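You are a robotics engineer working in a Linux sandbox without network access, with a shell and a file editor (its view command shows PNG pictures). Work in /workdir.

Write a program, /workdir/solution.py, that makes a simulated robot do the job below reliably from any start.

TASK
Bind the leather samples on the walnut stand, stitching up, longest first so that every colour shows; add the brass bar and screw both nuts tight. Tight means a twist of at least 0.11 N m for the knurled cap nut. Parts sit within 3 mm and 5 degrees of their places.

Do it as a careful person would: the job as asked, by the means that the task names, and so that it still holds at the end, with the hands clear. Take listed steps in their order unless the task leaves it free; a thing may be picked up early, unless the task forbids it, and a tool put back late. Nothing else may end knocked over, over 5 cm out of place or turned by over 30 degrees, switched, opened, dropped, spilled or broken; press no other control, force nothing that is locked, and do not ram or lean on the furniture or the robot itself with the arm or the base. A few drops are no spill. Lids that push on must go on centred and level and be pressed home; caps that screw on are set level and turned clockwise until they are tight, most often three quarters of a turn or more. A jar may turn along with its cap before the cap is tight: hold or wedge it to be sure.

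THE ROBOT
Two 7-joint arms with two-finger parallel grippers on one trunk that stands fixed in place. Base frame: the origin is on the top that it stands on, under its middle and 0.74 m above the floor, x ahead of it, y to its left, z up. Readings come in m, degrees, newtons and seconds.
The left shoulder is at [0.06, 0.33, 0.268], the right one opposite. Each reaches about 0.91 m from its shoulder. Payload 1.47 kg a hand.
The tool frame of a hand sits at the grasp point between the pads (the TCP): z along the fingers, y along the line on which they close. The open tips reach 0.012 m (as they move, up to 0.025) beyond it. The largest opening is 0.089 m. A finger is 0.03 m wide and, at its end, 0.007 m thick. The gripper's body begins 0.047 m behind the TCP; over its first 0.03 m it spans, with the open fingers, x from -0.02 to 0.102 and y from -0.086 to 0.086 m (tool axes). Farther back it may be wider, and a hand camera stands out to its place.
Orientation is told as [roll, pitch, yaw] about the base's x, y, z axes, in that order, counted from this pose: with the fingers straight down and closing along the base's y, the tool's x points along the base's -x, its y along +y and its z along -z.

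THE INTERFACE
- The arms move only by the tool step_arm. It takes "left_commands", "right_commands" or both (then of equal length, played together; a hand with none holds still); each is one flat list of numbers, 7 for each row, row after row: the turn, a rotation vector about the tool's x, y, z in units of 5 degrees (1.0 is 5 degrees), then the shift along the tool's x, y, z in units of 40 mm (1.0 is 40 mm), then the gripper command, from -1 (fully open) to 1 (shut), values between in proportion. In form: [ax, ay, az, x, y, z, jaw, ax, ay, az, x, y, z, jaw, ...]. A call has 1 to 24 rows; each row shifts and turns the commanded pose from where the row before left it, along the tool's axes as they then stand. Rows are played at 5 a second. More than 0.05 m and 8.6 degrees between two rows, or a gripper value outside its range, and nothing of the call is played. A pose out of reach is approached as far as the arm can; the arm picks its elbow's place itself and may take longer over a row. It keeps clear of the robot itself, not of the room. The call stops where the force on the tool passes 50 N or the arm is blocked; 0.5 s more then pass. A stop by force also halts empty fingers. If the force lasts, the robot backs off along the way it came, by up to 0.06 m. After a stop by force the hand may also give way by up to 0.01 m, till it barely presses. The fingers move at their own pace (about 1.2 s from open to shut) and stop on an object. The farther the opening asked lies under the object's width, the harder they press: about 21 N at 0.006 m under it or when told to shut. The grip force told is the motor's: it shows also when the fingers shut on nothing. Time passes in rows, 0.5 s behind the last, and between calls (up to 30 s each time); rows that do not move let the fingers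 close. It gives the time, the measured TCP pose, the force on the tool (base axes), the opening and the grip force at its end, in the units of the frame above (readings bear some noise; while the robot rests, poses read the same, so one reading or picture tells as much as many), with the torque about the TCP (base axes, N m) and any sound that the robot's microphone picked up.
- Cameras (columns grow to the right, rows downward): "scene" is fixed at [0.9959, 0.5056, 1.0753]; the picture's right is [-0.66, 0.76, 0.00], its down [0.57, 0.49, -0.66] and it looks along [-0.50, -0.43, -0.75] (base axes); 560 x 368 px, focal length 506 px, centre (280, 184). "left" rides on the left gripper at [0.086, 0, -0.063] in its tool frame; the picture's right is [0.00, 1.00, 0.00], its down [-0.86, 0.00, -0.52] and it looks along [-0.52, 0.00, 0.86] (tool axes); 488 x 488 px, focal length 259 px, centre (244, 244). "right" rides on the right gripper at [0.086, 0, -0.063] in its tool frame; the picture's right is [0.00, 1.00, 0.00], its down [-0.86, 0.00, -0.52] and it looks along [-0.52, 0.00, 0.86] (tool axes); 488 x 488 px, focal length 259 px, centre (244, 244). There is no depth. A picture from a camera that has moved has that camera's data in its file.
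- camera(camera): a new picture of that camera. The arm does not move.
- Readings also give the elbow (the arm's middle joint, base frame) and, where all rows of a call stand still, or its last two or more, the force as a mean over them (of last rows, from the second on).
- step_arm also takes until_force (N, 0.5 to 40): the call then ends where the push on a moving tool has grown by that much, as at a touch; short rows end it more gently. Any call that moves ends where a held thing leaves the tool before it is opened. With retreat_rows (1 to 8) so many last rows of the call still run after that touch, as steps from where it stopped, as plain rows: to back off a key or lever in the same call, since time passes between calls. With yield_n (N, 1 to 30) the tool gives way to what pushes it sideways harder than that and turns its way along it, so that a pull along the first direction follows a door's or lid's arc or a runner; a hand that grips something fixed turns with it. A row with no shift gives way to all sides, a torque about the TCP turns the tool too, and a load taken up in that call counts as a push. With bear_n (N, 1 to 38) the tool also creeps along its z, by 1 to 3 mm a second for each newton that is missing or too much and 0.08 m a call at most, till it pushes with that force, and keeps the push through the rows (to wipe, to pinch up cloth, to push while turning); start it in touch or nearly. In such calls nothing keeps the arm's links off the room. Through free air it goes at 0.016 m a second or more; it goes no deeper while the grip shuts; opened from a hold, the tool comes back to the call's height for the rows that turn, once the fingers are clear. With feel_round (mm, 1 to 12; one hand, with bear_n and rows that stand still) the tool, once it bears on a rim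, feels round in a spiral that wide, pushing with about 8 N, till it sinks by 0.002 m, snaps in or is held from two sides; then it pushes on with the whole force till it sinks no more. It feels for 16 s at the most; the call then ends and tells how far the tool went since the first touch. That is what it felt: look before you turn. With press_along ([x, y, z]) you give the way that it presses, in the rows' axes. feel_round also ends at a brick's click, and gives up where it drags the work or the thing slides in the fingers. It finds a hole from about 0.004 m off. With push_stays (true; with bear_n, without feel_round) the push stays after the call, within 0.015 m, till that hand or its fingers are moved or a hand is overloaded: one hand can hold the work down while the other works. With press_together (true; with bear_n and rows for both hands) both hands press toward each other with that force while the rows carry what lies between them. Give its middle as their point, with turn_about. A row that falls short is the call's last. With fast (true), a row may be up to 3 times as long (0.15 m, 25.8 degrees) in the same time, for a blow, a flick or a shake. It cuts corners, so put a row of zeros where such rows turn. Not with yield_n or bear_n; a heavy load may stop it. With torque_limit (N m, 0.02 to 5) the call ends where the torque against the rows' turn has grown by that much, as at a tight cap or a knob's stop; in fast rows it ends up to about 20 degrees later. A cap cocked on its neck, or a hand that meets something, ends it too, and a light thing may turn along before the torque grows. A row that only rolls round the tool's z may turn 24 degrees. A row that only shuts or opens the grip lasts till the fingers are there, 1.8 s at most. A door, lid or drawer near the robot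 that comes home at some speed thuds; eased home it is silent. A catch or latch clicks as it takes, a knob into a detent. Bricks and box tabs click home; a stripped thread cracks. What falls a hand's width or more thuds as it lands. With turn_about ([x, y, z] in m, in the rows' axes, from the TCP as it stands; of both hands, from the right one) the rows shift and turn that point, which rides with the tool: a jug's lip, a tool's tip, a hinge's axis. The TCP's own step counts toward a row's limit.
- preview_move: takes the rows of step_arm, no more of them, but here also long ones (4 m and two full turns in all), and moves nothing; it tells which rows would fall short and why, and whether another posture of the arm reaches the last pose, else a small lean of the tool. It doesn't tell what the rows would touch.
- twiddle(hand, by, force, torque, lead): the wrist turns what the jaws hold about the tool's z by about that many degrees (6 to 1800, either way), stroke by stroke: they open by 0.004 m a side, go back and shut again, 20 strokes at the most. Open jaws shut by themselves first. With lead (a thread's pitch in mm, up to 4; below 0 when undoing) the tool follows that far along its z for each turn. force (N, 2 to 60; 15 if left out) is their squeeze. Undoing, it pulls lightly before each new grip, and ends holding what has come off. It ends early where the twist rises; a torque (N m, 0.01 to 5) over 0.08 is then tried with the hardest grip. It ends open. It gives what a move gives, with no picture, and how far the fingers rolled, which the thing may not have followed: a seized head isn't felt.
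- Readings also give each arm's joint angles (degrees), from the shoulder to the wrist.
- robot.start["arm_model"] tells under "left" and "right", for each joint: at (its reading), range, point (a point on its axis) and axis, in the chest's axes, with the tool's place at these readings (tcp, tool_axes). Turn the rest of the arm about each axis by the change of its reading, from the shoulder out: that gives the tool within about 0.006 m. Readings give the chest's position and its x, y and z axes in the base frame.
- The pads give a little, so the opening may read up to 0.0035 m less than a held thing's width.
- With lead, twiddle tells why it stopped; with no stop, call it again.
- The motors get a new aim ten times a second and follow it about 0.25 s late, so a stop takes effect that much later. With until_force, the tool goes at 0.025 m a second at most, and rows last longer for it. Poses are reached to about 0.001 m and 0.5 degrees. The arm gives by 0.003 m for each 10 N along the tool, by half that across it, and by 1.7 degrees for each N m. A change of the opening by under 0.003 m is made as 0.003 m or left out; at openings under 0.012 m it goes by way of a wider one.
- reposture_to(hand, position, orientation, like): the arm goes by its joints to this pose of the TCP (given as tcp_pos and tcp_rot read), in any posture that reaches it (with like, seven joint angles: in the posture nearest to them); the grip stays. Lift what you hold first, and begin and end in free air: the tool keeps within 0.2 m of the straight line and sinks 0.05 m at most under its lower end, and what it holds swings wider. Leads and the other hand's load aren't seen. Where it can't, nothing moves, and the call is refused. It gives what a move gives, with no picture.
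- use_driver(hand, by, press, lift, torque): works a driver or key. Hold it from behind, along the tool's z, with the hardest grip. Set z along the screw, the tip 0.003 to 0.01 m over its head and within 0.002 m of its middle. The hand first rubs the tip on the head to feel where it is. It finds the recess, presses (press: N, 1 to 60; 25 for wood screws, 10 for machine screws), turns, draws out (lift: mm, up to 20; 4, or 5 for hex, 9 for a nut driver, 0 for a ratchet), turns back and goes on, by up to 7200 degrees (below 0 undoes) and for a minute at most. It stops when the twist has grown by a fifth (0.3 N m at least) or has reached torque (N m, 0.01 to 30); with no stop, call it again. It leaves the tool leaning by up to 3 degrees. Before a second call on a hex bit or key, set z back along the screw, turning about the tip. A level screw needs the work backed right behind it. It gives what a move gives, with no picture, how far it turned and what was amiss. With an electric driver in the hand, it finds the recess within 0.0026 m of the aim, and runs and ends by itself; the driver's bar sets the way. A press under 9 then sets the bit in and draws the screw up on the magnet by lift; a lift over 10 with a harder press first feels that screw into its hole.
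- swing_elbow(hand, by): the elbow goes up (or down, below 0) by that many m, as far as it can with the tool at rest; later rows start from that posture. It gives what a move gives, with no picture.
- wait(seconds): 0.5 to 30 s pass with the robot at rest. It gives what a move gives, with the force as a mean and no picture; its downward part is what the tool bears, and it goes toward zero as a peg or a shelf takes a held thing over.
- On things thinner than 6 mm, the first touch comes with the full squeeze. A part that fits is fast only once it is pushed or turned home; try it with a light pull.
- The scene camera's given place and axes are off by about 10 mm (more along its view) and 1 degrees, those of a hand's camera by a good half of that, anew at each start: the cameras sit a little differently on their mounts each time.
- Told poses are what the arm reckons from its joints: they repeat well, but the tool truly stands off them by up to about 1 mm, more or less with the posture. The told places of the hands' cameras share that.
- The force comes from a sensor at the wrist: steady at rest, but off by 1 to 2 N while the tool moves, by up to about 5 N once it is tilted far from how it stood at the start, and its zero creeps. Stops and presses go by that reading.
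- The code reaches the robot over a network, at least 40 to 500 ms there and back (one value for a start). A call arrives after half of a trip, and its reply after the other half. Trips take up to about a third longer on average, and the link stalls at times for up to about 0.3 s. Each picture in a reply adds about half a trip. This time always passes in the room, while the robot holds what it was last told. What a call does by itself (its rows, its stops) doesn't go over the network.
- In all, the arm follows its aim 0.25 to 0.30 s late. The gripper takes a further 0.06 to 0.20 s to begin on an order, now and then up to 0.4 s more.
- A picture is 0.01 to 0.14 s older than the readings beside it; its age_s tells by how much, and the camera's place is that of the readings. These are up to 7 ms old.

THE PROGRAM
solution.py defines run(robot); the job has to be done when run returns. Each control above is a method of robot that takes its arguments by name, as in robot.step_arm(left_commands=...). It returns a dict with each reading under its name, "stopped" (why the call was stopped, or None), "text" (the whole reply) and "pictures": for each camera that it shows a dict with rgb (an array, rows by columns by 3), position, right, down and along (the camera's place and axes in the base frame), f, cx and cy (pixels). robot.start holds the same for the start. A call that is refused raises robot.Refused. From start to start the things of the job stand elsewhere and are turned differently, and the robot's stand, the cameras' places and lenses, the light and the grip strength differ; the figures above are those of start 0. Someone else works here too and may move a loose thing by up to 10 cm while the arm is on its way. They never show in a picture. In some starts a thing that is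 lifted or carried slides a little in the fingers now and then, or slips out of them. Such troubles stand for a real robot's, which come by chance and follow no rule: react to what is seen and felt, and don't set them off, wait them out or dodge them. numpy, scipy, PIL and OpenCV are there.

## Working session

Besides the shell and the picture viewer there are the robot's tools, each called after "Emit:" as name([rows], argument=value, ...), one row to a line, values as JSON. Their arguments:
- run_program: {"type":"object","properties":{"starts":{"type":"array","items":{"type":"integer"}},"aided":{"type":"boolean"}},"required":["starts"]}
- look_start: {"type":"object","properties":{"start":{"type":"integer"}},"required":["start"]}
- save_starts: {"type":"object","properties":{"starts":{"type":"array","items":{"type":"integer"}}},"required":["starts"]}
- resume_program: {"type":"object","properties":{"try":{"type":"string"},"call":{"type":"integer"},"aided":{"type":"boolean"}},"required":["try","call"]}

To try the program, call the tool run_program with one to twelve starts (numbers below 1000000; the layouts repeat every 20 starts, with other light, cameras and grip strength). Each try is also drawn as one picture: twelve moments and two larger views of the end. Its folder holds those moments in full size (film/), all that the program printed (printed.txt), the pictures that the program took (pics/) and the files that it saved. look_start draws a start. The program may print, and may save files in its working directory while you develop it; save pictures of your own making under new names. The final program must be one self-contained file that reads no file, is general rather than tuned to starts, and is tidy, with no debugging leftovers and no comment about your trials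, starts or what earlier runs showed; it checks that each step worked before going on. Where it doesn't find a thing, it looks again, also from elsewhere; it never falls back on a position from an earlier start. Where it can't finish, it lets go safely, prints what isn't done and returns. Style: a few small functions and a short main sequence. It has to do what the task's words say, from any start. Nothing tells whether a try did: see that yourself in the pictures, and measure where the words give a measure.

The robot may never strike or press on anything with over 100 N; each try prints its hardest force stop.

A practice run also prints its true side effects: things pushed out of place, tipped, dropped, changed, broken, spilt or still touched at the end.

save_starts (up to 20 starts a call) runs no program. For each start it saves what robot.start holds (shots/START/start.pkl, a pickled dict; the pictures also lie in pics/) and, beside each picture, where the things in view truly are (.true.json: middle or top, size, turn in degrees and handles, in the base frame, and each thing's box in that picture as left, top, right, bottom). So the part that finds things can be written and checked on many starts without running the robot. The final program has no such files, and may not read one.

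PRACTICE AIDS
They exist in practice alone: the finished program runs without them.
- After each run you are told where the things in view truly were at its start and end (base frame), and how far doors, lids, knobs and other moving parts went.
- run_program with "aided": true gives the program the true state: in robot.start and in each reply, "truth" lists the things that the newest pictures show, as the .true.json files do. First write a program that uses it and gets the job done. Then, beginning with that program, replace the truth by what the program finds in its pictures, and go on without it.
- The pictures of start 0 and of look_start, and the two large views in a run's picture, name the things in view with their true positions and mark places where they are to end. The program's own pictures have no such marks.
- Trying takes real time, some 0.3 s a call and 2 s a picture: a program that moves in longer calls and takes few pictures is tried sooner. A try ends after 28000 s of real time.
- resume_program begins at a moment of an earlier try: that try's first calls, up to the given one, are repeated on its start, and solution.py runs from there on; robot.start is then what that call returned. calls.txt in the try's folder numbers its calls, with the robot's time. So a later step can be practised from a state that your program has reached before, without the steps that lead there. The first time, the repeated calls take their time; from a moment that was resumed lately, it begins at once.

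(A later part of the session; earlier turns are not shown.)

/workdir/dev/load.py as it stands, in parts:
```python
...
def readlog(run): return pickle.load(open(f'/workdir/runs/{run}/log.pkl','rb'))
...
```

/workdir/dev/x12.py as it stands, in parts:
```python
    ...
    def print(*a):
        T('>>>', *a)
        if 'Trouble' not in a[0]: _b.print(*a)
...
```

```bash
cd /workdir && cat src/b_shapes.py src/d_arm.py; cat dev/x12.py
```

```text
# ---------------------------------------------------------------- outlines
# An outline gives, for an eye in the thing's frame, the points and directions of its clear edges.

def line(start, end, spacing=0.003):
    start, end = np.array(start, float), np.array(end, float)
    points = np.linspace(start, end, 2 + int(np.linalg.norm(end - start) / spacing))
    return np.hstack([points, np.tile(unit(end - start), (len(points), 1))])


def arc(centre, radius, first, last, count):
    angles = np.radians(np.linspace(first, last, count))
    cos, sin, zero = np.cos(angles), np.sin(angles), np.zeros(count)
    return np.hstack([centre + radius * np.c_[cos, sin, zero], np.c_[-sin, cos, zero]])


def rim(back, front, half, z, corner):
    """The straight parts of a rectangle with round corners, anticlockwise."""
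    return np.vstack([line((back + corner, -half, z), (front - corner, -half, z), 0.004),
                      line((front, corner - half, z), (front, half - corner, z)),
                      line((front - corner, half, z), (back + corner, half, z), 0.004),
                      line((back, half - corner, z), (back, corner - half, z))])


def slab_edges(top, thick, eye):
    """The upper rim where it stands free, and both rims where the side shows broadly."""
    rays = eye - top[:, :3]
    outward = np.cross(top[:, 3:], (0, 0, 1))
    side = thick * (unit(rays) * outward).sum(1) / np.linalg.norm(rays, axis=1)
    return top[side < 0.001], top[side > 0.012], top[side > 0.012] - (0, 0, thick, 0, 0, 0)


def hole_edges():
    return np.vstack([arc((0, y, 0), HOLE_RADIUS, 0, 340, 18) for y in (-HOLE_Y, HOLE_Y)])


def sample_outline(length):
    top = rim(-HOLE_INSET, length - HOLE_INSET, SAMPLE_WIDTH / 2, 0, 0.007)
    top = top[top[:, 4] < 0.5]
    return lambda eye: np.vstack([hole_edges(), *slab_edges(top, SAMPLE_THICK, eye)[:2]])


def bar_outline(eye):
    free, _, foot = slab_edges(rim(-BAR_WIDTH / 2, BAR_WIDTH / 2, SAMPLE_WIDTH / 2, 0, 0.004), BAR_THICK, eye)
    return np.vstack([hole_edges(), free, foot])


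def board_outline(eye):
    return rim(-BOARD_LENGTH / 2, BOARD_LENGTH / 2, BOARD_WIDTH / 2, BOARD_THICK, 0.004)[::2]


def stand_outline(eye):
    free, _, foot = slab_edges(rim(STAND_BACK, STAND_FRONT, STAND_HALF, STAND_TOP, 0.005), 0.015, eye)
    edges = [free, foot]
    for post in np.array([(0, -HOLE_Y, 0), (0, HOLE_Y, 0)]):
        away = (post - eye) * (1, 1, 0)
        facing = np.degrees(np.arctan2(away[1], away[0]))
        edges.append(arc(post + (0, 0, POST_TOP), 0.002, facing - 30, facing + 30, 5))
        for side in np.cross(unit(away), [(0, 0, 1), (0, 0, -1)]):
            for radius, low, high in ((POST_RADIUS, 0.04, POST_TOP - THREAD_LENGTH - 0.003),
                                      (THREAD_RADIUS, POST_TOP - THREAD_LENGTH + 0.002, POST_TOP - 0.002)):
                edges.append(line(post + radius * side + (0, 0, low), post + radius * side + (0, 0, high)))
    return np.vstack(edges)


def finger_outline(eye):
    tip, edges = finger_reach(FULLY_OPEN), []
    for side in (-1, 1):
        pad = side * (FULLY_OPEN / 2 + 0.00006)
        edges += [line((0.0162, pad + side * 0.0067, tip - 0.004), (0.0162, pad + side * 0.0067, tip - 0.011), 0.0015),
                  line((0.0149, pad + side * 0.003, tip - 0.0017), (0.0149, pad + side * 0.0055, tip - 0.0017), 0.001),
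                  line((-0.009, pad, tip - 0.00185), (0.009, pad, tip - 0.00185)),
                  line((-0.0143, pad, tip - 0.007), (-0.0143, pad, tip - 0.036))]
    return np.vstack(edges)


# ---------------------------------------------------------------- arms

WALL, NEAR_FOOT = -0.12, 0.135
JOINTS_LOW, JOINTS_HIGH = np.array([(-160, -100, -160, 35, -160, 18), (160, 100, 160, 172, 160, 160)])
SIDEWAYS = np.array([1, 1, 0])


def from_foot(tool):
    """The level way to the tool from the nearer of the arms' feet."""
    return (tool[:3, 3] - (0.06, np.copysign(0.33, tool[1, 3]), 0)) * SIDEWAYS


def stood_off(tool):
    """The nearest point before an arm's foot at which the hand has room to turn."""
    away = from_foot(tool)
    return tool[:3, 3] + max(0, 0.21 - np.linalg.norm(away)) * unit(unit(away) + (1, 0, 0))


def leeway(tool):
    """Near an arm's foot, the closer poses that must be in reach too if this one is to be safe."""
    away = from_foot(tool)
    return [shift(*-0.008 * unit(away)) @ shift(z=z) @ tool for z in (0, 0.035) if np.linalg.norm(away) < 0.2]


def thinned(path, count):
    """So many poses of the path, chosen to keep its corners."""
    path = np.array(path)
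    while len(path) > count:
        one, two = (np.linalg.norm((path[k:] - path[:-k]) * (0.1, 0.1, 0.1, 1), axis=(1, 2)) for k in (1, 2))
        path = np.delete(path, 1 + np.argmin(one[1:] + one[:-1] - 0.99 * two), 0)
    return path


class Arm:
    def __init__(self, robot, side):
        self.robot, self.side, self.mount = robot, side, CAMERA
        self.sense = 1 if side == "left" else -1
        self.model = {key: np.array(value) for key, value in robot.start["arm_model"][side].items()}
        self.chest = robot.start["chest position"]
        self.shoulder = self.model["point"][0] + self.chest
        self.home = shift(*self.shoulder) @ turn(z=40 * self.sense) @ shift(0.4, 0, 0.05) @ turn(z=40 * self.sense) @ DOWN
        self.read(robot.start)
        self.aim, self.jaw, self.stopped = self.tool, -1.0, None
        self.load, self.held, self.span = None, None, 0.0

    def read(self, reply):
        angles = Rotation.from_euler("xyz", reply[self.side + "_tcp_rot"], degrees=True)
        self.tool = pose(angles.as_matrix(), reply[self.side + "_tcp_pos"]) @ DOWN
        self.opening, self.elbow = reply[self.side + "_gripper_width"], reply[self.side + "_elbow"]
        self.joints, self.twist = np.array(reply[self.side + "_joint angles"]), reply[self.side + "_ft_torque"][2]
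        return reply

    def call(self, control, **arguments):
        try:
            return getattr(self.robot, control)(**arguments)
        except self.robot.Refused as refusal:
            raise Trouble(f"{control} was refused: {refusal}") from None

    def use(self, skill, **arguments):
        """Calls one of the robot's own skills."""
        reply = self.read(self.call(skill, hand=self.side, **arguments))
        self.aim = self.tool
        return reply

    def play(self, control, rows, **options):
        return self.call(control, **{self.side + "_commands": np.ravel(rows).tolist()}, **options)

    def polar(self, point):
        x, y, _ = point - self.shoulder
        return np.array([np.hypot(x, y), np.degrees(np.arctan2(y, x)), point[2]])

    def bearing(self, tool):
        return self.polar(carry(tool, (0, 0, -0.2)))[1]

    def winding(self, tool, middle=180):
        """How far the wrist is rolled from one of its stops; the other lies at 360."""
        return middle + wrap(self.sense * (heading(levelled(tool @ DOWN)) - self.bearing(tool)) - middle)

    def chain(self, joints):
        """The tool's pose at these joint angles, and a point and the direction of each axis."""
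        frame, points, axes = shift(*self.chest), [], []
        for angle, point, axis in zip(joints - self.model["at"], self.model["point"], self.model["axis"]):
            points.append(carry(frame, point))
            axes.append(frame[:3, :3] @ axis)
            frame = frame @ shift(*point) @ turn(*angle * axis) @ shift(*-point)
        return frame @ pose(self.model["tool_axes"].T, self.model["tcp"]), np.array(points), np.array(axes)

    def postures(self, path):
        """Along the path: how far the tool falls short, the joint angles and a point on each axis, as the arm moves them least."""
        joints = self.joints
        tool, points, axes = self.chain(joints)
        for goal in path:
            for _ in range(2):
                rates = np.vstack([np.cross(axes, tool[:3, 3] - points).T, axes.T])
                error = np.r_[(goal - tool)[:3, 3], np.radians(tool[:3, :3] @ turn_between(tool, goal))]
                joints = joints + np.degrees(rates.T @ np.linalg.solve(rates @ rates.T + 1e-5 * np.eye(6), error))
                tool, points, axes = self.chain(joints)
            yield distance(tool, goal), joints, points

    def strains(self, path):
        """For each pose, by how much the arm passes its limits: of reach, joints, elbow's place and room to the pole and the other arm."""
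        for tool, (short, (*joints, roll), points) in zip(path, self.postures(path)):
            links = np.vstack([np.linspace(points[k], points[k + 1], 8) for k in (1, 3, 5)])
            pole, other = (np.hypot(*(links - axis)[:, :2].T).min() for axis in (0, self.shoulder * (1, -1, 1)))
            lengths = short - 0.003, WALL - points[3, 0], 0.33 - points[3, 2], 0.09 - pole, 0.175 - other
            yield np.r_[400 * np.array(lengths), JOINTS_LOW - joints, joints - JOINTS_HIGH, abs(roll) - 168 - tilt(tool @ DOWN) / 3]

    def comfortable(self, path):
        """Whether the arm stays inside its limits along the path, or at least no farther outside than it is now."""
        allowed = np.maximum(0, next(self.strains([self.tool])) + 1)
        return all((strain <= allowed).all() for strain in self.strains(path))

    def sweep(self, start, goal):
        """Poses that lead round the shoulder to the goal, rolling the way that the wrist allows and not near a foot."""
        def stops(tool):
            winding = self.winding(tool, self.joints[6] + 180 if tool is self.aim else 180)
            roll = self.bearing(tool) + self.sense * winding
            return [np.r_[self.polar(point), lean(tool @ DOWN), roll] for point in (tool[:3, 3], stood_off(tool))]

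        corners = stops(start) + stops(goal)[::-1]
        steps = [step for first, last in zip(corners, corners[1:]) for step in
                 np.linspace(first, last, 1 + int(np.ceil(np.max(abs(last - first) / (0.025, 2.5, 0.025, 6, 6, 6, 7)))))[:-1]]
        return [shift(*self.shoulder[:2]) @ turn(z=bearing) @ shift(radius, 0, z) @ turn(z=-bearing) @ turn(*leaning) @ turn(z=roll) @ DOWN
                for radius, bearing, z, *leaning, roll in steps + corners[-1:]]

    def rows(self, goals, step, angle_step=8.4):
        rows, last = [], self.aim
        for goal in goals:
            angle, way = turn_between(last, goal), goal[:3, 3] - last[:3, 3]
            count = 1 + int(max(np.linalg.norm(way) / step, np.linalg.norm(angle) / angle_step))
            for k in range(count):
                axes = (last @ turn(*angle * k / count))[:3, :3]
                rows.append([*angle / count / 5, *axes.T @ way / count / 0.04, self.jaw])
            last = goal
        return np.array(rows)

    def can_follow(self, path):
        rows = self.rows(thinned(path, 24), 1, 180)
        return "every row is in reach" in self.play("preview_move", rows)["text"]

    def move(self, *goals, step=0.045, **options):
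        """Goes straight from pose to pose; tells whether the last one was reached."""
        rows = self.rows(goals, step)
        for first in range(0, len(rows), 24):
            reply = self.read(self.play("step_arm", rows[first:first + 24], **options))
            self.stopped = reply["stopped"]
            if self.stopped or "out of reach" in reply["text"]:
                self.aim = self.tool
                return False
        self.aim = goals[-1] if distance(goals[-1], self.tool) < 0.0015 else pose(goals[-1][:3, :3], self.tool[:3, 3])
        return True

    def glide(self, path, step=0.045):
        """Like move, but raises the elbow on the way wherever it would come near the wall."""
        near = [points[3, 0] < WALL + 0.08 for _, _, points in self.postures(path)]
        first = near.index(True) if any(near) else len(path)
        if first and not self.move(*path[:first], step=step):
            return False
        if first == len(path):
            return True
        self.raise_elbow()
        return self.move(path[first], step=step) and self.glide(path[first + 1:], step)

    def raise_elbow(self):
        self.use("swing_elbow", by=0.1)
        if self.elbow[0] < WALL + 0.05:
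            raise Trouble(f"the {self.side} elbow is too near the wall")

    def back_off(self):
        """Draws the hand a little up, and away from an arm's foot that is near."""
        away = from_foot(self.aim)
        self.move(shift(*max(0, NEAR_FOOT - np.linalg.norm(away)) * unit(away)) @ shift(z=0.02) @ self.aim, step=0.02)

    def settle(self, goal):
        self.move(goal)
        self.rest()
        self.move(goal)

    def lower(self, goal, force=3, step=0.002):
        """Goes gently toward the goal until it is there or touches something."""
        return self.move(goal, step=step, until_force=force)

    def feel_round(self, millimetres):
        """Bears down lightly and circles until the load sinks over a post."""
        self.read(self.play("step_arm", [(0, 0, 0, 0, 0, 0, self.jaw)] * 3, bear_n=4, feel_round=millimetres))
        self.aim = self.tool

    def reposture(self):
        """Goes home by the joints, which brings back the plain elbow-up posture."""
        angles = Rotation.from_matrix((self.home @ DOWN)[:3, :3]).as_euler("xyz", degrees=True)
        like = [-self.sense * self.bearing(self.home), -15, 0, 120, 0, 75, self.winding(self.home) - 180]
        self.use("reposture_to", position=self.home[:3, 3].tolist(), orientation=angles.tolist(), like=like)

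    def open_to(self, opening):
        self.jaw = float(np.clip(1 - 2 * opening / FULLY_OPEN, -1, 1))

    def grip(self, opening):
        self.open_to(opening)
        self.move(self.aim)

    def clasp(self, span):
        """Closes on a thing of this width; tells whether it is there."""
        self.span = span
        self.grip(span - 0.009)
        return self.has_hold()

    def has_hold(self):
        return abs(self.opening - self.span) < 0.002

    def check_load(self):
        if self.load:
            self.load.near = np.r_[self.tool[:2, 3], 0.02]
            if not self.has_hold():
                raise Trouble(f"{self.load.name} slipped out of the fingers")

    def release(self):
        self.grip(self.span + PLAY)
        self.load = None

    def rest(self):
        """Lets the arm settle, and draws the reckoned aim toward where the tool truly stands."""
        self.read(self.call("wait", seconds=0.5))
        drift = 0.4 * (inv(self.aim) @ self.tool)[:3, 3]
        self.aim = self.aim @ shift(*drift) @ turn(*0.4 * turn_between(self.aim, self.tool))

    def look(self):
        self.rest()
        return View(self.call("camera", camera=self.side)["pictures"][self.side], self)


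LIMIT = 2000
def experiment(robot):
    rng = np.random.default_rng(int(robot.start['pictures']['scene']['rgb'].sum()))
    w = np.array([1, 1, 1.5, 1.5, 2, 2, 2, 1, 0.5])
    numbers = rng.choice(9, 4, replace=False, p=w / w.sum())
    todo = {f'sample {k + 1}' for k in numbers}
    travel = Bench.travel
    def staged(s, goal, opening=None):
        arm = s.arm
        if arm.load and arm.load.name in todo and goal[2, 3] > 0.1:
            todo.remove(arm.load.name)
            path = s.route(arm, arm.aim, goal, arm.opening) + [goal]
            want = rng.uniform(0.035, 0.085)
            cut = 1 + int(np.argmin([abs(abs((inv(s.stand) @ t)[1, 3]) - want) for t in path]))
            s.follow(path[:1], 0.02); s.follow(path[:cut], 0.045)
            T('STAGED', arm.load.name, show(arm.tool))
            jaw = arm.jaw; arm.grip(arm.span + 0.006); arm.jaw = jaw; arm.move(arm.aim); arm.check_load()
        travel(s, goal, opening)
    Bench.travel = staged
    global print
    def print(*a):
        T('>>>', *a)
        if 'Trouble' not in a[0]: _b.print(*a)
    bench = Bench(robot)
    try:
        for arm in bench.arms[::-1]: arm.reposture()
        for part in bench.parts[:max(numbers) + 1]: persist(bench, bind, part)
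        print('staged test passed', sorted(numbers + 1))
    except Trouble: print('Not done:', part.name)
    with contextlib.suppress(Trouble): let_go(bench)
```

```bash
cd /workdir && cat src/f_brass.py; ls runs | tail -20; cat dev/sum.py; cat dev/trace.py | head -60
```

```text
# ---------------------------------------------------------------- finding brass

COMPASS = arc((0, 0, 0), 1, 0, 352.5, 48)[:, :2]
NUT_POINTS = np.vstack([arc((0, 0, z - NUT_HEIGHT / 2), radius, 0, 345, 24)[:, :3] for radius, z in
                        ((0.0088, 0), (0.0086, 0.011), (0.008, 0.012), (0.004, 0.0135), (0, NUT_HEIGHT))])
NUT_TURNS = np.array([turn(z=yaw) @ turn(y=tip) for tip in range(0, 181, 15) for yaw in range(0, 360, 10) if tip % 180 or not yaw])


def brass_blobs(view):
    """The convex outlines of a picture's brass-coloured areas."""
    red, green, blue = view.image.transpose(2, 0, 1) + 4
    mask = (blue / np.percentile(blue / green, 85) < 0.56 * green) & (red > 0.95 * green) & (red < 2 * green)
    mask = cv2.morphologyEx(mask.astype(np.uint8), cv2.MORPH_OPEN, np.ones((3, 3)))
    mask = cv2.morphologyEx(mask, cv2.MORPH_CLOSE, np.ones((5, 5)))
    contours, _ = cv2.findContours(mask, cv2.RETR_EXTERNAL, cv2.CHAIN_APPROX_NONE)
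    return [cv2.convexHull(contour)[:, 0].astype(float) for contour in contours if len(contour) > 20]


def box_round(view, blob, z):
    """An upright box round the thing that shows as this blob and has its middle at this height."""
    middle, size, angle = cv2.minAreaRect(view.on_level(blob, z)[:, :2].astype(np.float32))
    (width, length), angle = sorted(size), angle + 90 * (size[0] < size[1])
    return Box(shift(*middle, z) @ turn(z=angle), (-length / 2, length / 2), (-width / 2, width / 2), (-0.009, 0.009))


def boxes_near(view, point, within):
    """The boxes round the blobs that lie near the point, the nearest first."""
    boxes = [box_round(view, blob, point[2]) for blob in brass_blobs(view)]
    boxes = [box for box in boxes if distance(box.frame, shift(*point)) < within and box.half[1] > 0.003]
    return sorted(boxes, key=lambda box: distance(box.frame, shift(*point)))


def brass_spots(views, ground, known):
    """Boxes round whatever is of brass, lies on the ground and is not one of the known things."""
    found, spots = [], []
    for view in views:
        eye = view.camera[:3, 3]
        for blob in brass_blobs(view):
            ray = view.on_level(np.tile((blob.min(0) + blob.max(0)) / 2, (101, 1)), np.linspace(0.1, 0, 101)[:, None])
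            landed = np.any([box.hides(eye, ray, 0) | box.hides(eye, ray - (0, 0, 0.007), 0) for box in ground], 0)
            point = ray[landed.argmax()]
            if landed.any() and not any(box.hides(eye, point, 0.003) for box in known):
                cut_off = abs(blob - view.centre).max() > view.centre[0] - 2
                found.append((cut_off - unit(eye - point)[2], box_round(view, blob, point[2])))
    for _, box in sorted(found, key=lambda item: item[0]):
        narrowest = 0.006 if box.frame[2, 3] > 0.035 else 0.004
        if box.half[1] > narrowest and box.half[0] < 0.04 and not any(headroom([box], [spot]) > 0 for spot in spots):
            spots.append(box)
    return spots


def nut_silhouettes(view, middle, turns):
    """For each turn of a nut near the middle: how well it matches the picture, and at which pixel."""
    shades = np.log(view.image + 6)
    shades = np.dstack([shades[..., 1] - shades[..., 2], shades[..., :2].mean(2)])
    centre = view.project(middle)
    reach = ((view.project(middle + NUT_POINTS @ turns[:, :3, :3].transpose(0, 2, 1)) - centre) @ COMPASS.T).max(1)
    radii = reach[:, None] / np.maximum(COMPASS @ COMPASS.T, 1e-6)
    normals, edge = COMPASS[radii.argmin(2)][:, None], (radii.min(2)[..., None] * COMPASS)[:, None]
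    chosen = np.tile(np.r_[centre, 0], (len(turns), 1))
    for shifts, sizes in ((range(-4, 5), [0]), ((-0.4, 0, 0.4), (-0.5, 0, 0.7))):
        tries = chosen[:, None] + list(itertools.product(shifts, shifts, sizes))
        pixels = [edge + tries[:, :, None, :2] + (tries[:, :, None, 2:] + side) * normals for side in (-1, 1)]
        inner, outer = (cv2.remap(shades, side.reshape(len(turns), -1, 2).astype(np.float32), None, cv2.INTER_LINEAR) for side in pixels)
        yellower, brighter = np.moveaxis((inner - outer).reshape(len(turns), -1, len(COMPASS), 2), 3, 0)
        yellower = np.maximum(yellower, 0)
        scores = np.sqrt(yellower * (abs(brighter) + yellower)).clip(0, 0.9).mean(2)
        chosen = tries[np.arange(len(turns)), scores.argmax(1)]
    return scores.max(1), chosen[:, :2]


def bore_evidence(view, frame, offset):
    """Above zero where a dark bore shows in an even face, below where that should show but does not."""
    facing = unit(frame[:3, 3] - view.camera[:3, 3]) @ frame[:3, 2]
    if facing < 0.3:
        return 0.0
    rings = np.array([arc((0, 0, -NUT_HEIGHT / 2), radius, 0, 345, 24)[:, :3] for radius in (0.002, 0.0042, 0.0065)])
    bore, *face = np.log(view.colours(view.project(carry(frame, rings)) + offset)[..., :2].sum(2) + 12)
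    return facing ** 2 * np.clip(np.percentile(face[0] - bore, 25) - np.mean(abs(face - np.median(face))), -0.25, 0.15)


def fit_nut(views, point, turns=NUT_TURNS):
    """The pose of the nut whose middle is near the point, and how clearly it shows."""
    scores, rays = 0.01 * np.isin(np.round(turns[:, 2, 2], 2), (-1, 0, 1)), []
    for view in views:
        middles = [box.frame[:3, 3] for box in boxes_near(view, point, 0.02)[:1]] + [point]
        matches, pixels, middle = max(((*nut_silhouettes(view, middle, turns), middle) for middle in middles), key=lambda fit: fit[0].max())
        if matches.max() > 0.2:
            bores = [bore_evidence(view, shift(*middle) @ turned, pixel - view.project(middle)) for turned, pixel in zip(turns, pixels)]
            scores = scores + (matches + bores) / len(views)
            rays.append((view.camera[:3, 3], unit(view.rays(pixels))))
    k = scores.argmax()
    weights = [1e-6 * np.eye(3) + np.diag((0, 0, 0.01))] + [np.eye(3) - np.outer(ray[k], ray[k]) for _, ray in rays]
    places = [point] + [eye for eye, _ in rays]
    middle = np.linalg.solve(sum(weights), sum(weight @ place for weight, place in zip(weights, places)))
    return shift(*middle) @ turns[k] @ shift(z=-NUT_HEIGHT / 2), scores[k]


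def fit_bar(views, point):
    """The poses in which a bar near the point fits the pictures, each with its support."""
    tips = [(0, 0), (0, 15), (0, -15), (15, 0), (-15, 0), (30, 0), (-30, 0), (0, 30), (0, -30), (0, 90), (0, -90)]
    guesses = [box.frame @ turn(z=90) @ turn(x=roll) @ turn(y=pitch) @ shift(z=BAR_THICK / 2)
               for view in views for box in boxes_near(view, point, 0.025) if box.half[0] > 0.018 for roll, pitch in tips]
    guesses = [search(views, bar_outline, guess, (0.003, 0.003, 0.003), 0.0015) for guess in guesses]
    return [fit_plate(views, bar_outline, guess) for guess in distinct(guesses)]


039_start60
039_start61
039_start64
039_start66
039_start69
039_start72
039_start73
039_start75
040_start80
040_start81
040_start82
040_start83
040_start84
040_start85
040_start86
040_start87
040_start88
040_start89
040_start90
040_start91
import sys,re,glob
for p in sorted(sum([glob.glob(f'/workdir/runs/{a}*/trace.txt') for a in sys.argv[1:]],[])):
    out=[]
    for l in open(p):
        m=re.search(r'#(\d+).*?\] (>>> Trouble: |STAGED |drag \. |put_down)([^@\[\n]*)',l)
        if m:
            t=(m.group(2).replace('>>> Trouble: ','').replace(' . ',' ')+m.group(3)).strip(' .').replace('sample ','s').replace('the ','').replace('something is in way of fingers at','BLOCKED').replace(' out of fingers','')
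            if out and out[-1][1]==t: out[-1][2]+=1
            else: out.append([m.group(1),t,1])
    print(p.split('/')[-2],'; '.join(f'{a} {t}'+(f' x{n}' if n>1 else '') for a,t,n in out),'\n')


# ================================================================ dev tracing
import time as _time, traceback as _tb, builtins as _b
_out = open('trace.txt', 'w')
_state = {'robot': None, 'bench': None}
def T(*a):
    r = _state['robot']
    t = next((x[2]['time'] for x in reversed(r.log) if x[0] != 'note' and 'time' in x[2]), 0) if r else 0
    n = sum(x[0] != 'note' for x in r.log) - 1 if r else 0
    _b.print(f"[{t:6.1f} #{n} cpu{_time.process_time():5.0f}]", *a, file=_out, flush=True)
def print(*a):
    T('>>>', *a); _b.print(*a)
def _desc(x):
    if isinstance(x, np.bool_): return str(x)
    if isinstance(x, np.ndarray) and x.shape == (4, 4): return show(x)
    if isinstance(x, Part): return x.name + (' @' + show(x.frame) if x.frame is not None else '')
    if isinstance(x, (float, np.floating)): return f'{x:.3f}'
    if isinstance(x, np.ndarray): return str(np.round(x, 3))
    if isinstance(x, tuple): return '(' + ', '.join(_desc(y) for y in x) + ')'
    if isinstance(x, list) and x and isinstance(x[0], tuple) and len(x[0]) == 2: return 'best ' + _desc(best(x))
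    if isinstance(x, list): return f'[{len(x)}]'
    if isinstance(x, Arm): return x.side
    if isinstance(x, (Bench, View)) or callable(x): return '.'
    if isinstance(x, Box): return 'box ' + show(x.frame) + str(mm(x.half))
    return str(x)[:60]
def _wrap(owner, name, before=True, after=True, args=True):
    f = owner[name] if isinstance(owner, dict) else getattr(owner, name)
    def g(*a, **k):
        if before: T(name, *([_desc(x) for x in a] if args else []))
        r = f(*a, **k)
        if after: T('  ' + name, '->', _desc(r), *[_desc(x) for x in a if isinstance(x, Part)])
        return r
    if isinstance(owner, dict): owner[name] = g
    else: setattr(owner, name, g)
G = globals()
for _n in ('bind', 'fasten', 'thread', 'start_nut', 'tighten', 'let_go', 'put_down', 'drag'): _wrap(G, _n, after=False)
for _n in ('locate', 'pick_up', 'hover', 'shows_in_place', 'stitching', 'refit', 'fit_nut', 'fit_bar', 'level_mount', 'find_stand', 'track', 'stroke', 'feels_in_place', 'touch_post'): _wrap(G, _n, before=False)
for _n in ('survey', 'look_round'): _wrap(Bench, _n)
_wrap(Bench, 'park', after=False)
_fr = Arm.feel_round
def _f2(s, m):
    a = s.tool; _fr(s, m); T('    feel_round', show(a), '->', show(s.tool), _state['robot'].log[-1][2]['stopped'])
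Arm.feel_round = _f2
_choose = Bench.choose
def _c(s, plans, opening):
    r = _choose(s, plans, opening); T('  choose', len(plans), '->', s.arm.side, *([f'{r[0]:.2f}'] + [show(x) for x in r[1]] if r else ['NONE'])); return r
Bench.choose = _c
_cf = Arm.can_follow
def _cf2(s, path):
    r = _cf(s, path)
    if not r: T('    preview', _state['robot'].log[-1][2]['text'].split('(')[-1][:110], show(path[-1]))
    return r
Arm.can_follow = _cf2
_move = Arm.move
def _m(s, *goals, **k):
    r = _move(s, *goals, **k)
    if not r: T('    stopped', s.side, str(s.stopped)[:70], show(s.tool), 'goal', show(goals[-1]), 'twist', s.twist)
    return r
Arm.move = _m
```

```bash
cd /workdir && python dev/sum.py 040; cat dev/hist.py; sed -n 60,100p dev/trace.py
```

```text
040_start80 79 STAGED s1; 81 s1 slipped; 149 s1 is not to be seen; 264 STAGED s3; 266 s3 slipped; 318 drag s3; 422 drag s5 x3; 562 STAGED s5; 564 s5 slipped; 629 put_down; 641 s5 is not where it was; 706 put_down; 718 s5 is not where it was; 782 put_down; 809 s5 has shifted in fingers; 811 put_down; 963 STAGED s8; 965 s8 slipped; 1025 put_down 

040_start81 171 STAGED s4; 173 s4 slipped; 222 drag s4; 285 s4 is not to be seen x2; 498 STAGED s5; 500 s5 slipped; 567 s5 is not to be seen; 678 STAGED s6; 680 s6 slipped 

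040_start82 122 STAGED s2; 124 s2 slipped; 172 drag s2 x3; 308 put_down; 340 drag s3; 394 STAGED s3; 396 s3 slipped; 445 drag s3; 499 put_down; 564 drag s5 x3; 703 STAGED s5; 705 s5 slipped; 753 drag s5; 807 put_down; 851 STAGED s6; 853 s6 slipped; 901 drag s6; 961 put_down; 974 s6 is not where it was; 1055 put_down 

040_start83 139 put_down; 156 STAGED s3; 158 s3 slipped; 226 put_down; 261 fingers did not close on s3; 354 STAGED s4; 356 s4 slipped; 405 drag s4 x2; 532 STAGED s5; 534 s5 slipped; 582 drag s5 x6; 836 s5 does not come to lie well; 888 drag s5; 974 STAGED s6; 976 s6 slipped; 1026 drag s6 

040_start84 112 STAGED s2; 114 s2 slipped; 164 drag s2 x5; 388 put_down; 394 s2 does not come to lie well; 481 BLOCKED s3 x2; 572 drag s3; 624 BLOCKED s3; 676 put_down; 693 STAGED s3; 695 s3 slipped; 743 drag s3; 797 put_down; 917 STAGED s6; 919 s6 slipped; 968 drag s6; 1051 STAGED s7; 1053 s7 slipped 

040_start85 81 STAGED s1; 83 s1 slipped; 137 drag s1; 210 s1 does not come to lie well; 269 put_down; 287 s1 is not where it was; 359 put_down; 374 s1 is not where it was; 472 drag s1 x2; 601 put_down; 616 s1 is not where it was; 690 put_down; 708 s1 is not where it was; 776 s1 is not to be seen x4 

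040_start86 83 STAGED s1; 85 s1 slipped; 146 put_down; 168 s1 slipped x2; 363 STAGED s3; 365 s3 slipped; 418 drag s3; 473 put_down; 555 STAGED s5; 557 s5 slipped; 606 drag s5 x2; 702 put_down; 746 STAGED s6; 748 s6 slipped 

040_start87 83 STAGED s1; 85 s1 slipped; 252 s1 does not go over posts; 254 put_down; 391 s1 does not go over posts; 393 put_down; 536 s1 does not go over posts; 538 put_down; 678 s1 does not go over posts; 680 put_down; 833 s1 does not go over posts; 835 put_down; 973 s1 does not go over posts; 975 put_down; 1113 s1 does not go over posts; 1115 put_down; 1256 s1 does not go over posts; 1258 put_down; 1398 s1 does not go over posts; 1400 put_down 

040_start88 223 STAGED s5; 225 s5 slipped; 273 drag s5; 329 put_down; 374 STAGED s6; 376 s6 slipped; 424 drag s6; 507 STAGED s7; 509 s7 slipped; 559 drag s7 x5; 775 s7 does not come to lie well; 837 put_down; 859 s7 is not where it was; 929 put_down; 962 fingers did not close on s7; 1029 put_down; 1041 s7 is not where it was; 1097 drag s7 x2; 1220 STAGED s8; 1222 s8 slipped; 1282 put_down 

040_start89 134 put_down; 151 STAGED s3; 153 s3 slipped; 225 drag s3; 312 STAGED s4; 314 s4 slipped; 364 drag s4 x2; 479 put_down; 491 s4 is not where it was; 564 put_down; 577 s4 is not where it was; 670 put_down; 682 s4 is not where it was; 746 drag s4; 803 put_down; 820 s4 is not where it was; 917 put_down; 931 s4 is not where it was; 982 drag s4; 1066 put_down; 1181 STAGED s7; 1183 s7 slipped; 1232 drag s7; 1297 s7 is not to be seen; 1421 STAGED s8; 1423 s8 slipped; 1495 drag s8; 1495 s8 is out of reach; 1570 drag s8; 1570 s8 is out of reach; 1642 drag s8; 1642 s8 is out of reach; 1717 drag s8; 1717 s8 is out of reach; 1782 put_down 

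040_start90 80 STAGED s1; 82 s1 slipped; 173 STAGED s2; 175 s2 slipped; 239 drag s2; 292 put_down; 428 STAGED s6; 430 s6 slipped; 479 drag s6; 616 STAGED s9; 618 s9 slipped; 677 put_down 

040_start91 113 STAGED s2; 115 s2 slipped; 165 drag s2 x6; 416 s2 does not come to lie well; 462 drag s2 x2; 576 left arm did not get through; 623 BLOCKED s3 x2; 708 drag s3; 708 s3 is out of reach; 750 BLOCKED s3 x2; 835 drag s3; 835 s3 is out of reach; 877 BLOCKED s3 x2; 962 drag s3; 962 s3 is out of reach 

"""hist.py RUN word a b: true poses of a thing (when they change) interleaved with key trace lines"""
import sys,re; sys.path.insert(0,'/workdir')
from dev.load import *
run,word,a,b=sys.argv[1],sys.argv[2],int(sys.argv[3]),int(sys.argv[4]); pat=sys.argv[5] if len(sys.argv)>5 else 'locate|>>>|choose.*\\] \\[|stopped|pick_up|put_down'
L=[x for x in readlog(run) if x[0]!='note']; ev=[]; last=None
for i,(n,kw,r) in enumerate(L):
    if a<=i<=b and n=='camera':
        now=[(np.round(np.array(t['centre'])*1e3).astype(int).tolist(),t['yaw'],t['tilt']) for t in r.get('truth') or [] if word in t['name']]
        if now and now!=last: ev.append((i,0,f'TRUE {now}')); last=now
for k,l in enumerate(open(f'/workdir/runs/{run}/trace.txt')):
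    m=re.search(r'#(\d+) cpu *\d+\] *(.*)',l)
    if m and a<=int(m.group(1))<=b and re.search(pat,l):
        t=re.sub(r'stopped in row \d+ \(\w+ hand\): |the force on the tool changed by[a-z ]*|\.\d(?=[ \]])| twist.*|-> None ','',m.group(2)); ev.append((int(m.group(1)),k+1,t[:150]))
for i,_,t in sorted(ev): print(i,t)
Arm.move = _m
_use = Arm.use
def _u(s, skill, **k):
    r = _use(s, skill, **k)
    if skill != 'reposture_to' or r['stopped']: T('    use', skill, k if skill != 'reposture_to' else '', '->', r['stopped'], r.get('fingers rolled'), show(s.tool), mm(s.opening))
    return r
Arm.use = _u
_fp = Bench.find_parts
def _f(s, views):
    _fp(s, views)
    for p in s.samples: 
        if p not in s.bound: T('   ', _desc(p))
    for b in s.spots: T('    spot', _desc(b))
Bench.find_parts = _f
_look = Arm.look
def _l(s):
    v = _look(s); T('    picture', sum(x[0] == 'camera' for x in _state['robot'].log), s.side, show(v.tool)); _state['robot'].note('mount', s.mount); return v
Arm.look = _l
_init = Bench.__init__
def _i(s, robot): _init(s, robot); _state['bench'] = s
Bench.__init__ = _i
_run = run
_persist = persist
def persist(bench, step, *a):
    if sum(x[0] != 'note' for x in _state['robot'].log) > G.get('LIMIT', 1500): raise Trouble('dev limit')
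    return _persist(bench, step, *a)
_survey = Bench.survey
def _s(s):
    if sum(x[0] != 'note' for x in _state['robot'].log) > G.get('LIMIT', 1500): raise Trouble('dev limit')
    _survey(s)
Bench.survey = _s
def run(robot):
    _state['robot'] = r = Logger(robot)
    try: (G.get('experiment') or _run)(r)
    except Exception: T(_tb.format_exc()); _b.print(_tb.format_exc()[-600:])
    finally: T('end'); r.save()
```

```bash
cd /workdir && for s in 80 82 85 88 89; do echo == $s; grep -E -B4 -A2 "put_down" runs/040_start$s/trace.txt | grep -E "choose|put_down|pick_up" | cut -c1-170; done
```

```text
== 80
[1279.7 #629 cpu  205]   pick_up -> True sample 5
[1279.7 #629 cpu  205] put_down .
[1279.7 #630 cpu  206]   choose 111 -> left 13.79 [306.6 -109.8 115.5 | 179.8 -60.3 2.8]
[1413.4 #706 cpu  216]   pick_up -> True sample 5
[1413.4 #706 cpu  216] put_down .
[1413.4 #707 cpu  216]   choose 109 -> left 12.28 [167.8 -116.3 86.1 | 179.9 -59.7 -177.4]
[1547.3 #782 cpu  222]   pick_up -> True sample 5
[1547.3 #782 cpu  222] put_down .
[1547.3 #783 cpu  222]   choose 115 -> left 9.56 [212.8 242.1 74.2 | 179.7 45.1 0.4]
[1609.0 #811 cpu  223] put_down .
[1609.0 #812 cpu  223]   choose 126 -> right 0.79 [223.1 -114.0 36.8 | -179.9 0.1 2.6]
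[1978.8 #1025 cpu  245]   pick_up -> True sample 8
[1978.8 #1025 cpu  245] put_down .
[1978.8 #1026 cpu  245]   choose 120 -> left 2.29 [222.7 -115.2 37.6 | -179.8 -0.3 -87.3]
== 82
[ 605.3 #308 cpu  122]   pick_up -> True sample 2
[ 605.3 #308 cpu  122] put_down .
[ 605.3 #309 cpu  122]   choose 56 -> left 1.64 [308.1 -95.4 39.5 | 179.7 0.2 177.7]
[ 964.5 #499 cpu  177]   pick_up -> True sample 3
[ 964.5 #499 cpu  177] put_down .
[ 964.5 #500 cpu  177]   choose 57 -> left 1.64 [293.9 -96.1 39.4 | 179.7 -0.0 177.5]
[1571.5 #807 cpu  291]   pick_up -> True sample 5
[1571.5 #807 cpu  291] put_down .
[1571.5 #808 cpu  292]   choose 127 -> left 0.81 [246.1 -105.5 39.0 | -179.7 0.2 178.9]
[1825.0 #961 cpu  316]   pick_up -> True sample 6
[1825.0 #961 cpu  316] put_down .
[1825.0 #962 cpu  316]   choose 174 -> left 13.68 [309.6 -107.0 90.3 | 179.6 60.1 178.7]
[1998.8 #1055 cpu  324]   pick_up -> True sample 6
[1998.8 #1055 cpu  324] put_down .
[1998.8 #1056 cpu  324]   choose 137 -> left 9.18 [229.9 -105.2 63.9 | 179.9 -60.1 178.9]
== 85
[ 482.6 #269 cpu   94]   pick_up -> True sample 1
[ 482.6 #269 cpu   94] put_down .
[ 482.6 #270 cpu   94]   choose 18 -> left 10.78 [221.1 246.3 84.0 | 179.7 -59.9 -178.7]
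[ 646.1 #359 cpu  100]   pick_up -> True sample 1
[ 646.1 #359 cpu  100] put_down .
[1073.0 #601 cpu  157]   pick_up -> True sample 1
[1073.0 #601 cpu  157] put_down .
[1216.5 #690 cpu  165]   pick_up -> True sample 1
[1216.5 #690 cpu  165] put_down .
[1216.5 #691 cpu  165]   choose 42 -> right 12.29 [459.2 250.7 101.6 | -179.7 -60.0 1.0]
== 88
[ 522.1 #329 cpu   66]   pick_up -> True sample 5
[ 522.1 #329 cpu   66] put_down .
[ 522.1 #330 cpu   66]   choose 109 -> left 0.78 [245.0 -93.8 39.4 | 179.9 0.0 -0.4]
[1401.7 #837 cpu  272]   pick_up -> True sample 7
[1401.7 #837 cpu  272] put_down .
[1401.7 #838 cpu  273]   choose 182 -> left 12.28 [176.5 -93.3 77.6 | 180.0 -60.0 179.5]
[1543.1 #929 cpu  279]   pick_up -> True sample 7
[1543.1 #929 cpu  279] put_down .
[1543.1 #930 cpu  280]   choose 194 -> left 13.78 [172.3 -93.3 50.0 | 179.8 -60.1 179.7]
[1673.1 #1029 cpu  288]   pick_up -> True sample 7
[1673.1 #1029 cpu  288] put_down .
[1673.1 #1030 cpu  288]   choose 134 -> left 10.63 [273.1 -93.9 68.0 | 179.8 -59.6 -0.1]
[2088.8 #1282 cpu  355]   pick_up -> True sample 8
[2088.8 #1282 cpu  355] put_down .
[2088.8 #1283 cpu  355]   choose 147 -> left 2.37 [244.8 -93.3 38.4 | 180.0 15.2 -90.8]
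== 89
[ 238.9 #134 cpu   43]   pick_up -> True sample 3
[ 238.9 #134 cpu   43] put_down .
[ 238.9 #135 cpu   43]   choose 74 -> left 2.02 [202.3 -75.3 35.1 | -179.8 -15.2 -178.1]
[ 919.8 #479 cpu  197]   pick_up -> True sample 4
[ 919.8 #479 cpu  197] put_down .
[ 919.8 #480 cpu  197]   choose 100 -> right 14.04 [134.8 178.3 109.3 | 179.9 59.9 -1.8]
[1081.0 #564 cpu  218]   pick_up -> True sample 4
[1081.0 #564 cpu  218] put_down .
[1081.0 #565 cpu  219]   choose 62 -> right 12.29 [160.4 178.3 86.5 | -179.8 -44.8 177.9]
[1264.9 #670 cpu  242]   pick_up -> True sample 4
[1264.9 #670 cpu  242] put_down .
[1264.9 #671 cpu  242]   choose 63 -> right 11.77 [243.2 -74.9 92.5 | -179.9 -60.0 1.7]
[1529.4 #803 cpu  302]   pick_up -> True sample 4
[1529.4 #803 cpu  302] put_down .
[1529.4 #804 cpu  303]   choose 75 -> left 11.04 [183.0 177.0 92.0 | -179.8 -60.0 178.0]
[1742.9 #917 cpu  332]   pick_up -> True sample 4
[1742.9 #917 cpu  332] put_down .
[1742.9 #918 cpu  332]   choose 64 -> right 11.13 [144.0 178.7 92.3 | 180.0 -59.8 178.0]
[2063.4 #1066 cpu  409]   pick_up -> True sample 4
[2063.4 #1066 cpu  409] put_down .
[2063.4 #1068 cpu  409]   choose 87 -> right 1.37 [286.4 257.8 38.3 | 180.0 -0.0 -1.6]
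[3319.4 #1782 cpu  617]   pick_up -> True sample 8
[3319.4 #1782 cpu  617] put_down .
[3319.4 #1783 cpu  617]   choose 180 -> right 0.77 [197.8 -76.2 34.0 | 179.9 -0.1 91.7]
```

```bash
cd /workdir && P='locate|choose.*\] \[|choose .* -> (left|right) [0-9]+\.[0-9]+ \[|put_down|pick_up'; python dev/hist.py 040_start89 leather 440 1070 'xxxx' | head -0; python - <<'E'
import sys; sys.path.insert(0,'/workdir')
from dev.load import *
L=[x for x in readlog('040_start89') if x[0]!='note']
print([t['name'] for t in next(r['truth'] for n,k,r in L if n=='camera' and len(r.get('truth') or [])>10)])
E
for s in 80:610:790 82:940:1060 88:820:1035 89:460:925; do IFS=: read a b c <<<"$s"; echo == $a; awk -v b=$b -v c=$c '{match($0,/#[0-9]+/); n=substr($0,RSTART+1,RLENGTH-1)+0; if(n>=b&&n<=c) print}' runs/040_start$a/trace.txt | grep -E "locate|choose [0-9]+ -> \w+ ([3-9]|1[0-9])\.|put_down|stitching" | sed -E 's/^\[ *[0-9.]+ (#[0-9]+) cpu *[0-9]+\] */\1 /' | cut -c1-130; done
```

```text
['walnut sample stand', 'black leather sample', 'red leather sample', 'blue leather sample', 'brown leather sample', 'green leather sample', 'orange leather sample', 'grey leather sample', 'yellow leather sample', 'pink leather sample', 'cream leather sample', 'brass binding bar', 'knurled cap nut', 'knurled cap nut', 'sample board', 'sample board']
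== 80
#613 locate -> None sample 5 @[246.0 -44.7 9.0 | -7.7 -0.7 -5.0]
#619 stitching -> 1.496
#619 locate -> None sample 5 @[245.7 -45.7 3.7 | 172.8 -0.5 -4.9]
#620 choose 4 -> left 14.39 [332.4 -50.7 23.9 | 172.8 -0.5 -4.9]
#625 stitching -> 1.783
#629 put_down .
#630 choose 111 -> left 13.79 [306.6 -109.8 115.5 | 179.8 -60.3 2.8]
#635 locate -> None sample 5 @[262.5 -112.0 21.0 | -0.0 0.0 -177.3]
#641 stitching -> 1.300
#690 locate -> None sample 5 @[277.6 -106.3 21.0 | 0.0 -0.0 0.6]
#696 stitching -> 1.477
#696 locate -> None sample 5 @[277.2 -106.4 19.4 | -180.0 7.0 0.9]
#697 choose 96 -> left 10.77 [305.9 -106.0 32.7 | 180.0 8.0 -179.1]
#702 stitching -> 1.143
#706 put_down .
#707 choose 109 -> left 12.28 [167.8 -116.3 86.1 | 179.9 -59.7 -177.4]
#712 locate -> None sample 5 @[262.5 -112.0 21.0 | -0.0 0.0 -177.3]
#718 stitching -> 1.384
#767 locate -> None sample 5 @[70.1 -121.4 6.4 | -0.4 -4.1 3.5]
#773 stitching -> 1.174
#773 locate -> None sample 5 @[70.2 -121.8 0.9 | -179.9 -4.6 3.5]
#774 choose 76 -> left 12.64 [118.8 -118.8 23.7 | 179.8 -55.4 -176.3]
#778 stitching -> 1.177
#782 put_down .
#783 choose 115 -> left 9.56 [212.8 242.1 74.2 | 179.7 45.1 0.4]
#789 locate -> None sample 5 @[193.7 241.6 21.0 | -0.0 -0.0 0.8]
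== 82
#945 locate -> None sample 6 @[408.4 14.8 5.0 | -0.0 -0.0 25.5]
#951 stitching -> 0.951
#951 locate -> None sample 6 @[408.5 14.9 0.0 | 180.0 -0.0 25.5]
#952 choose 6 -> left 13.97 [460.8 39.9 19.6 | -180.0 0.0 -154.5]
#957 stitching -> 1.241
#961 put_down .
#962 choose 174 -> left 13.68 [309.6 -107.0 90.3 | 179.6 60.1 178.7]
#967 locate -> None sample 6 @[279.8 -106.2 21.0 | -0.0 0.0 179.1]
#974 stitching -> 1.292
#1033 locate -> None sample 6 @[311.1 -106.4 14.9 | 0.9 -7.2 -4.5]
#1044 stitching -> 1.382
#1044 locate -> None sample 6 @[311.5 -106.6 9.4 | -179.5 -7.4 -4.5]
#1045 choose 43 -> left 11.51 [348.6 -109.7 35.4 | -179.4 37.6 -4.1]
#1051 stitching -> 1.707
#1055 put_down .
#1056 choose 137 -> left 9.18 [229.9 -105.2 63.9 | 179.9 -60.1 178.9]
== 88
#827 locate -> None sample 7 @[426.7 112.4 5.2 | 180.0 -0.0 -3.5]
#828 choose 51 -> left 12.53 [468.7 109.8 21.9 | 180.0 15.0 -3.5]
#833 stitching -> 1.230
#837 put_down .
#838 choose 182 -> left 12.28 [176.5 -93.3 77.6 | 180.0 -60.0 179.5]
#844 locate -> None sample 7 @[178.4 -93.3 21.0 | 0.0 -0.0 -0.5]
#859 stitching -> 0.871
#914 locate -> None sample 7 @[85.5 -130.4 5.0 | -0.0 0.0 -169.9]
#919 stitching -> 1.037
#919 locate -> None sample 7 @[85.5 -130.5 0.0 | 180.0 0.0 -170.0]
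#920 choose 13 -> left 13.80 [74.6 -132.4 19.6 | 180.0 0.0 -170.0]
#925 stitching -> 1.204
#929 put_down .
#930 choose 194 -> left 13.78 [172.3 -93.3 50.0 | 179.8 -60.1 179.7]
#935 locate -> None sample 7 @[178.5 -93.3 21.0 | 0.0 -0.0 -0.4]
#940 stitching -> 1.014
#940 locate -> None sample 7 @[184.2 -88.4 8.7 | -180.0 -0.0 -0.5]
#941 choose 50 -> left 12.77 [204.2 -88.6 28.4 | 180.0 0.0 179.5]
#946 stitching -> 1.347
#946 locate -> None sample 7 @[181.7 -89.6 16.0 | -180.0 -0.0 -0.5]
#947 choose 135 -> left 11.33 [223.9 -90.0 32.7 | -180.0 15.0 -0.5]
#953 stitching -> 1.474
#953 locate -> None sample 7 @[173.4 -90.2 14.4 | -179.4 -3.1 -1.7]
#954 choose 121 -> left 11.56 [218.0 -91.7 29.7 | -179.3 26.9 -1.3]
#959 stitching -> 0.908
#1013 locate -> None sample 7 @[152.6 -93.0 19.0 | -0.4 12.3 179.4]
#1019 stitching -> 1.459
#1019 locate -> None sample 7 @[153.4 -93.1 14.9 | 180.0 12.1 179.6]
#1020 choose 75 -> left 10.48 [129.8 -92.9 27.5 | -180.0 17.9 -0.4]
#1025 stitching -> 1.438
#1029 put_down .
#1030 choose 134 -> left 10.63 [273.1 -93.9 68.0 | 179.8 -59.6 -0.1]
#1035 locate -> None sample 7 @[215.8 -93.7 21.0 | 0.0 -0.0 -0.4]
== 89
#460 stitching -> 1.227
#460 locate -> None sample 4 @[163.3 112.5 4.1 | -172.3 -0.5 4.4]
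#468 choose 2 -> right 14.59 [174.3 110.7 23.7 | -172.3 -0.5 4.4]
#475 stitching -> 1.512
#479 put_down .
#480 choose 100 -> right 14.04 [134.8 178.3 109.3 | 179.9 59.9 -1.8]
#485 locate -> None sample 4 @[265.9 174.3 21.0 | 0.0 0.0 178.3]
#491 stitching -> 0.687
#541 locate -> None sample 4 @[65.0 182.1 8.3 | 1.3 -8.5 -2.5]
#547 stitching -> 1.184
#547 locate -> None sample 4 @[64.9 182.3 2.5 | -179.7 -8.8 -3.1]
#553 choose 89 -> right 10.55 [115.6 179.5 27.9 | -179.7 21.2 -2.9]
#560 stitching -> 1.542
#564 put_down .
#565 choose 62 -> right 12.29 [160.4 178.3 86.5 | -179.8 -44.8 177.9]
#571 locate -> None sample 4 @[174.9 177.5 21.0 | -0.0 -0.0 -1.8]
#577 stitching -> 0.769
#653 locate -> None sample 4 @[149.1 169.1 21.6 | 0.8 8.8 -179.3]
#659 stitching -> 1.458
#659 locate -> None sample 4 @[150.3 169.3 15.4 | -179.8 8.8 -179.2]
#660 choose 85 -> right 10.62 [119.6 169.0 23.6 | 179.8 21.2 0.6]
#666 stitching -> 1.445
#670 put_down .
#671 choose 63 -> right 11.77 [243.2 -74.9 92.5 | -179.9 -60.0 1.7]
#676 locate -> None sample 4 @[152.0 -77.7 21.0 | 0.0 -0.0 1.9]
#682 stitching -> 1.240
#739 locate -> None sample 4 @[320.2 -18.5 24.0 | 0.0 0.0 -167.5]
#746 stitching -> 1.255
#746 locate -> None sample 4 @[320.9 -18.2 17.7 | 177.5 0.6 -167.5]
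#747 choose 1164 -> right 4.24 [276.5 -28.3 46.7 | 180.0 0.0 -167.5] [271.1 -36.7 38.5 | 180.0 0.0 -167.5]
#787 locate -> None sample 4 @[314.5 -25.9 21.0 | 0.0 0.0 -167.8]
#793 stitching -> 1.596
#793 locate -> None sample 4 @[315.1 -25.8 18.7 | 177.3 0.6 -167.8]
#794 choose 24 -> left 13.24 [254.6 -39.5 30.8 | 176.8 30.6 -169.4]
#799 stitching -> 1.229
#803 put_down .
#804 choose 75 -> left 11.04 [183.0 177.0 92.0 | -179.8 -60.0 178.0]
#809 locate -> None sample 4 @[175.1 177.2 21.0 | -0.0 -0.0 -1.8]
#820 stitching -> 1.022
#900 locate -> None sample 4 @[137.3 180.7 19.4 | 0.2 8.2 180.0]
#906 stitching -> 1.269
#906 locate -> None sample 4 @[138.1 180.4 13.9 | -179.8 8.1 180.0]
#907 choose 82 -> right 11.00 [107.5 180.4 22.5 | 179.8 21.9 -0.1]
#913 stitching -> 1.854
#917 put_down .
#918 choose 64 -> right 11.13 [144.0 178.7 92.3 | 180.0 -59.8 178.0]
#924 locate -> None sample 4 @[234.8 175.7 21.0 | 0.0 0.0 178.1]Exception ignored on flushing sys.stdout:
BrokenPipeError: [Errno 32] Broken pipe
```

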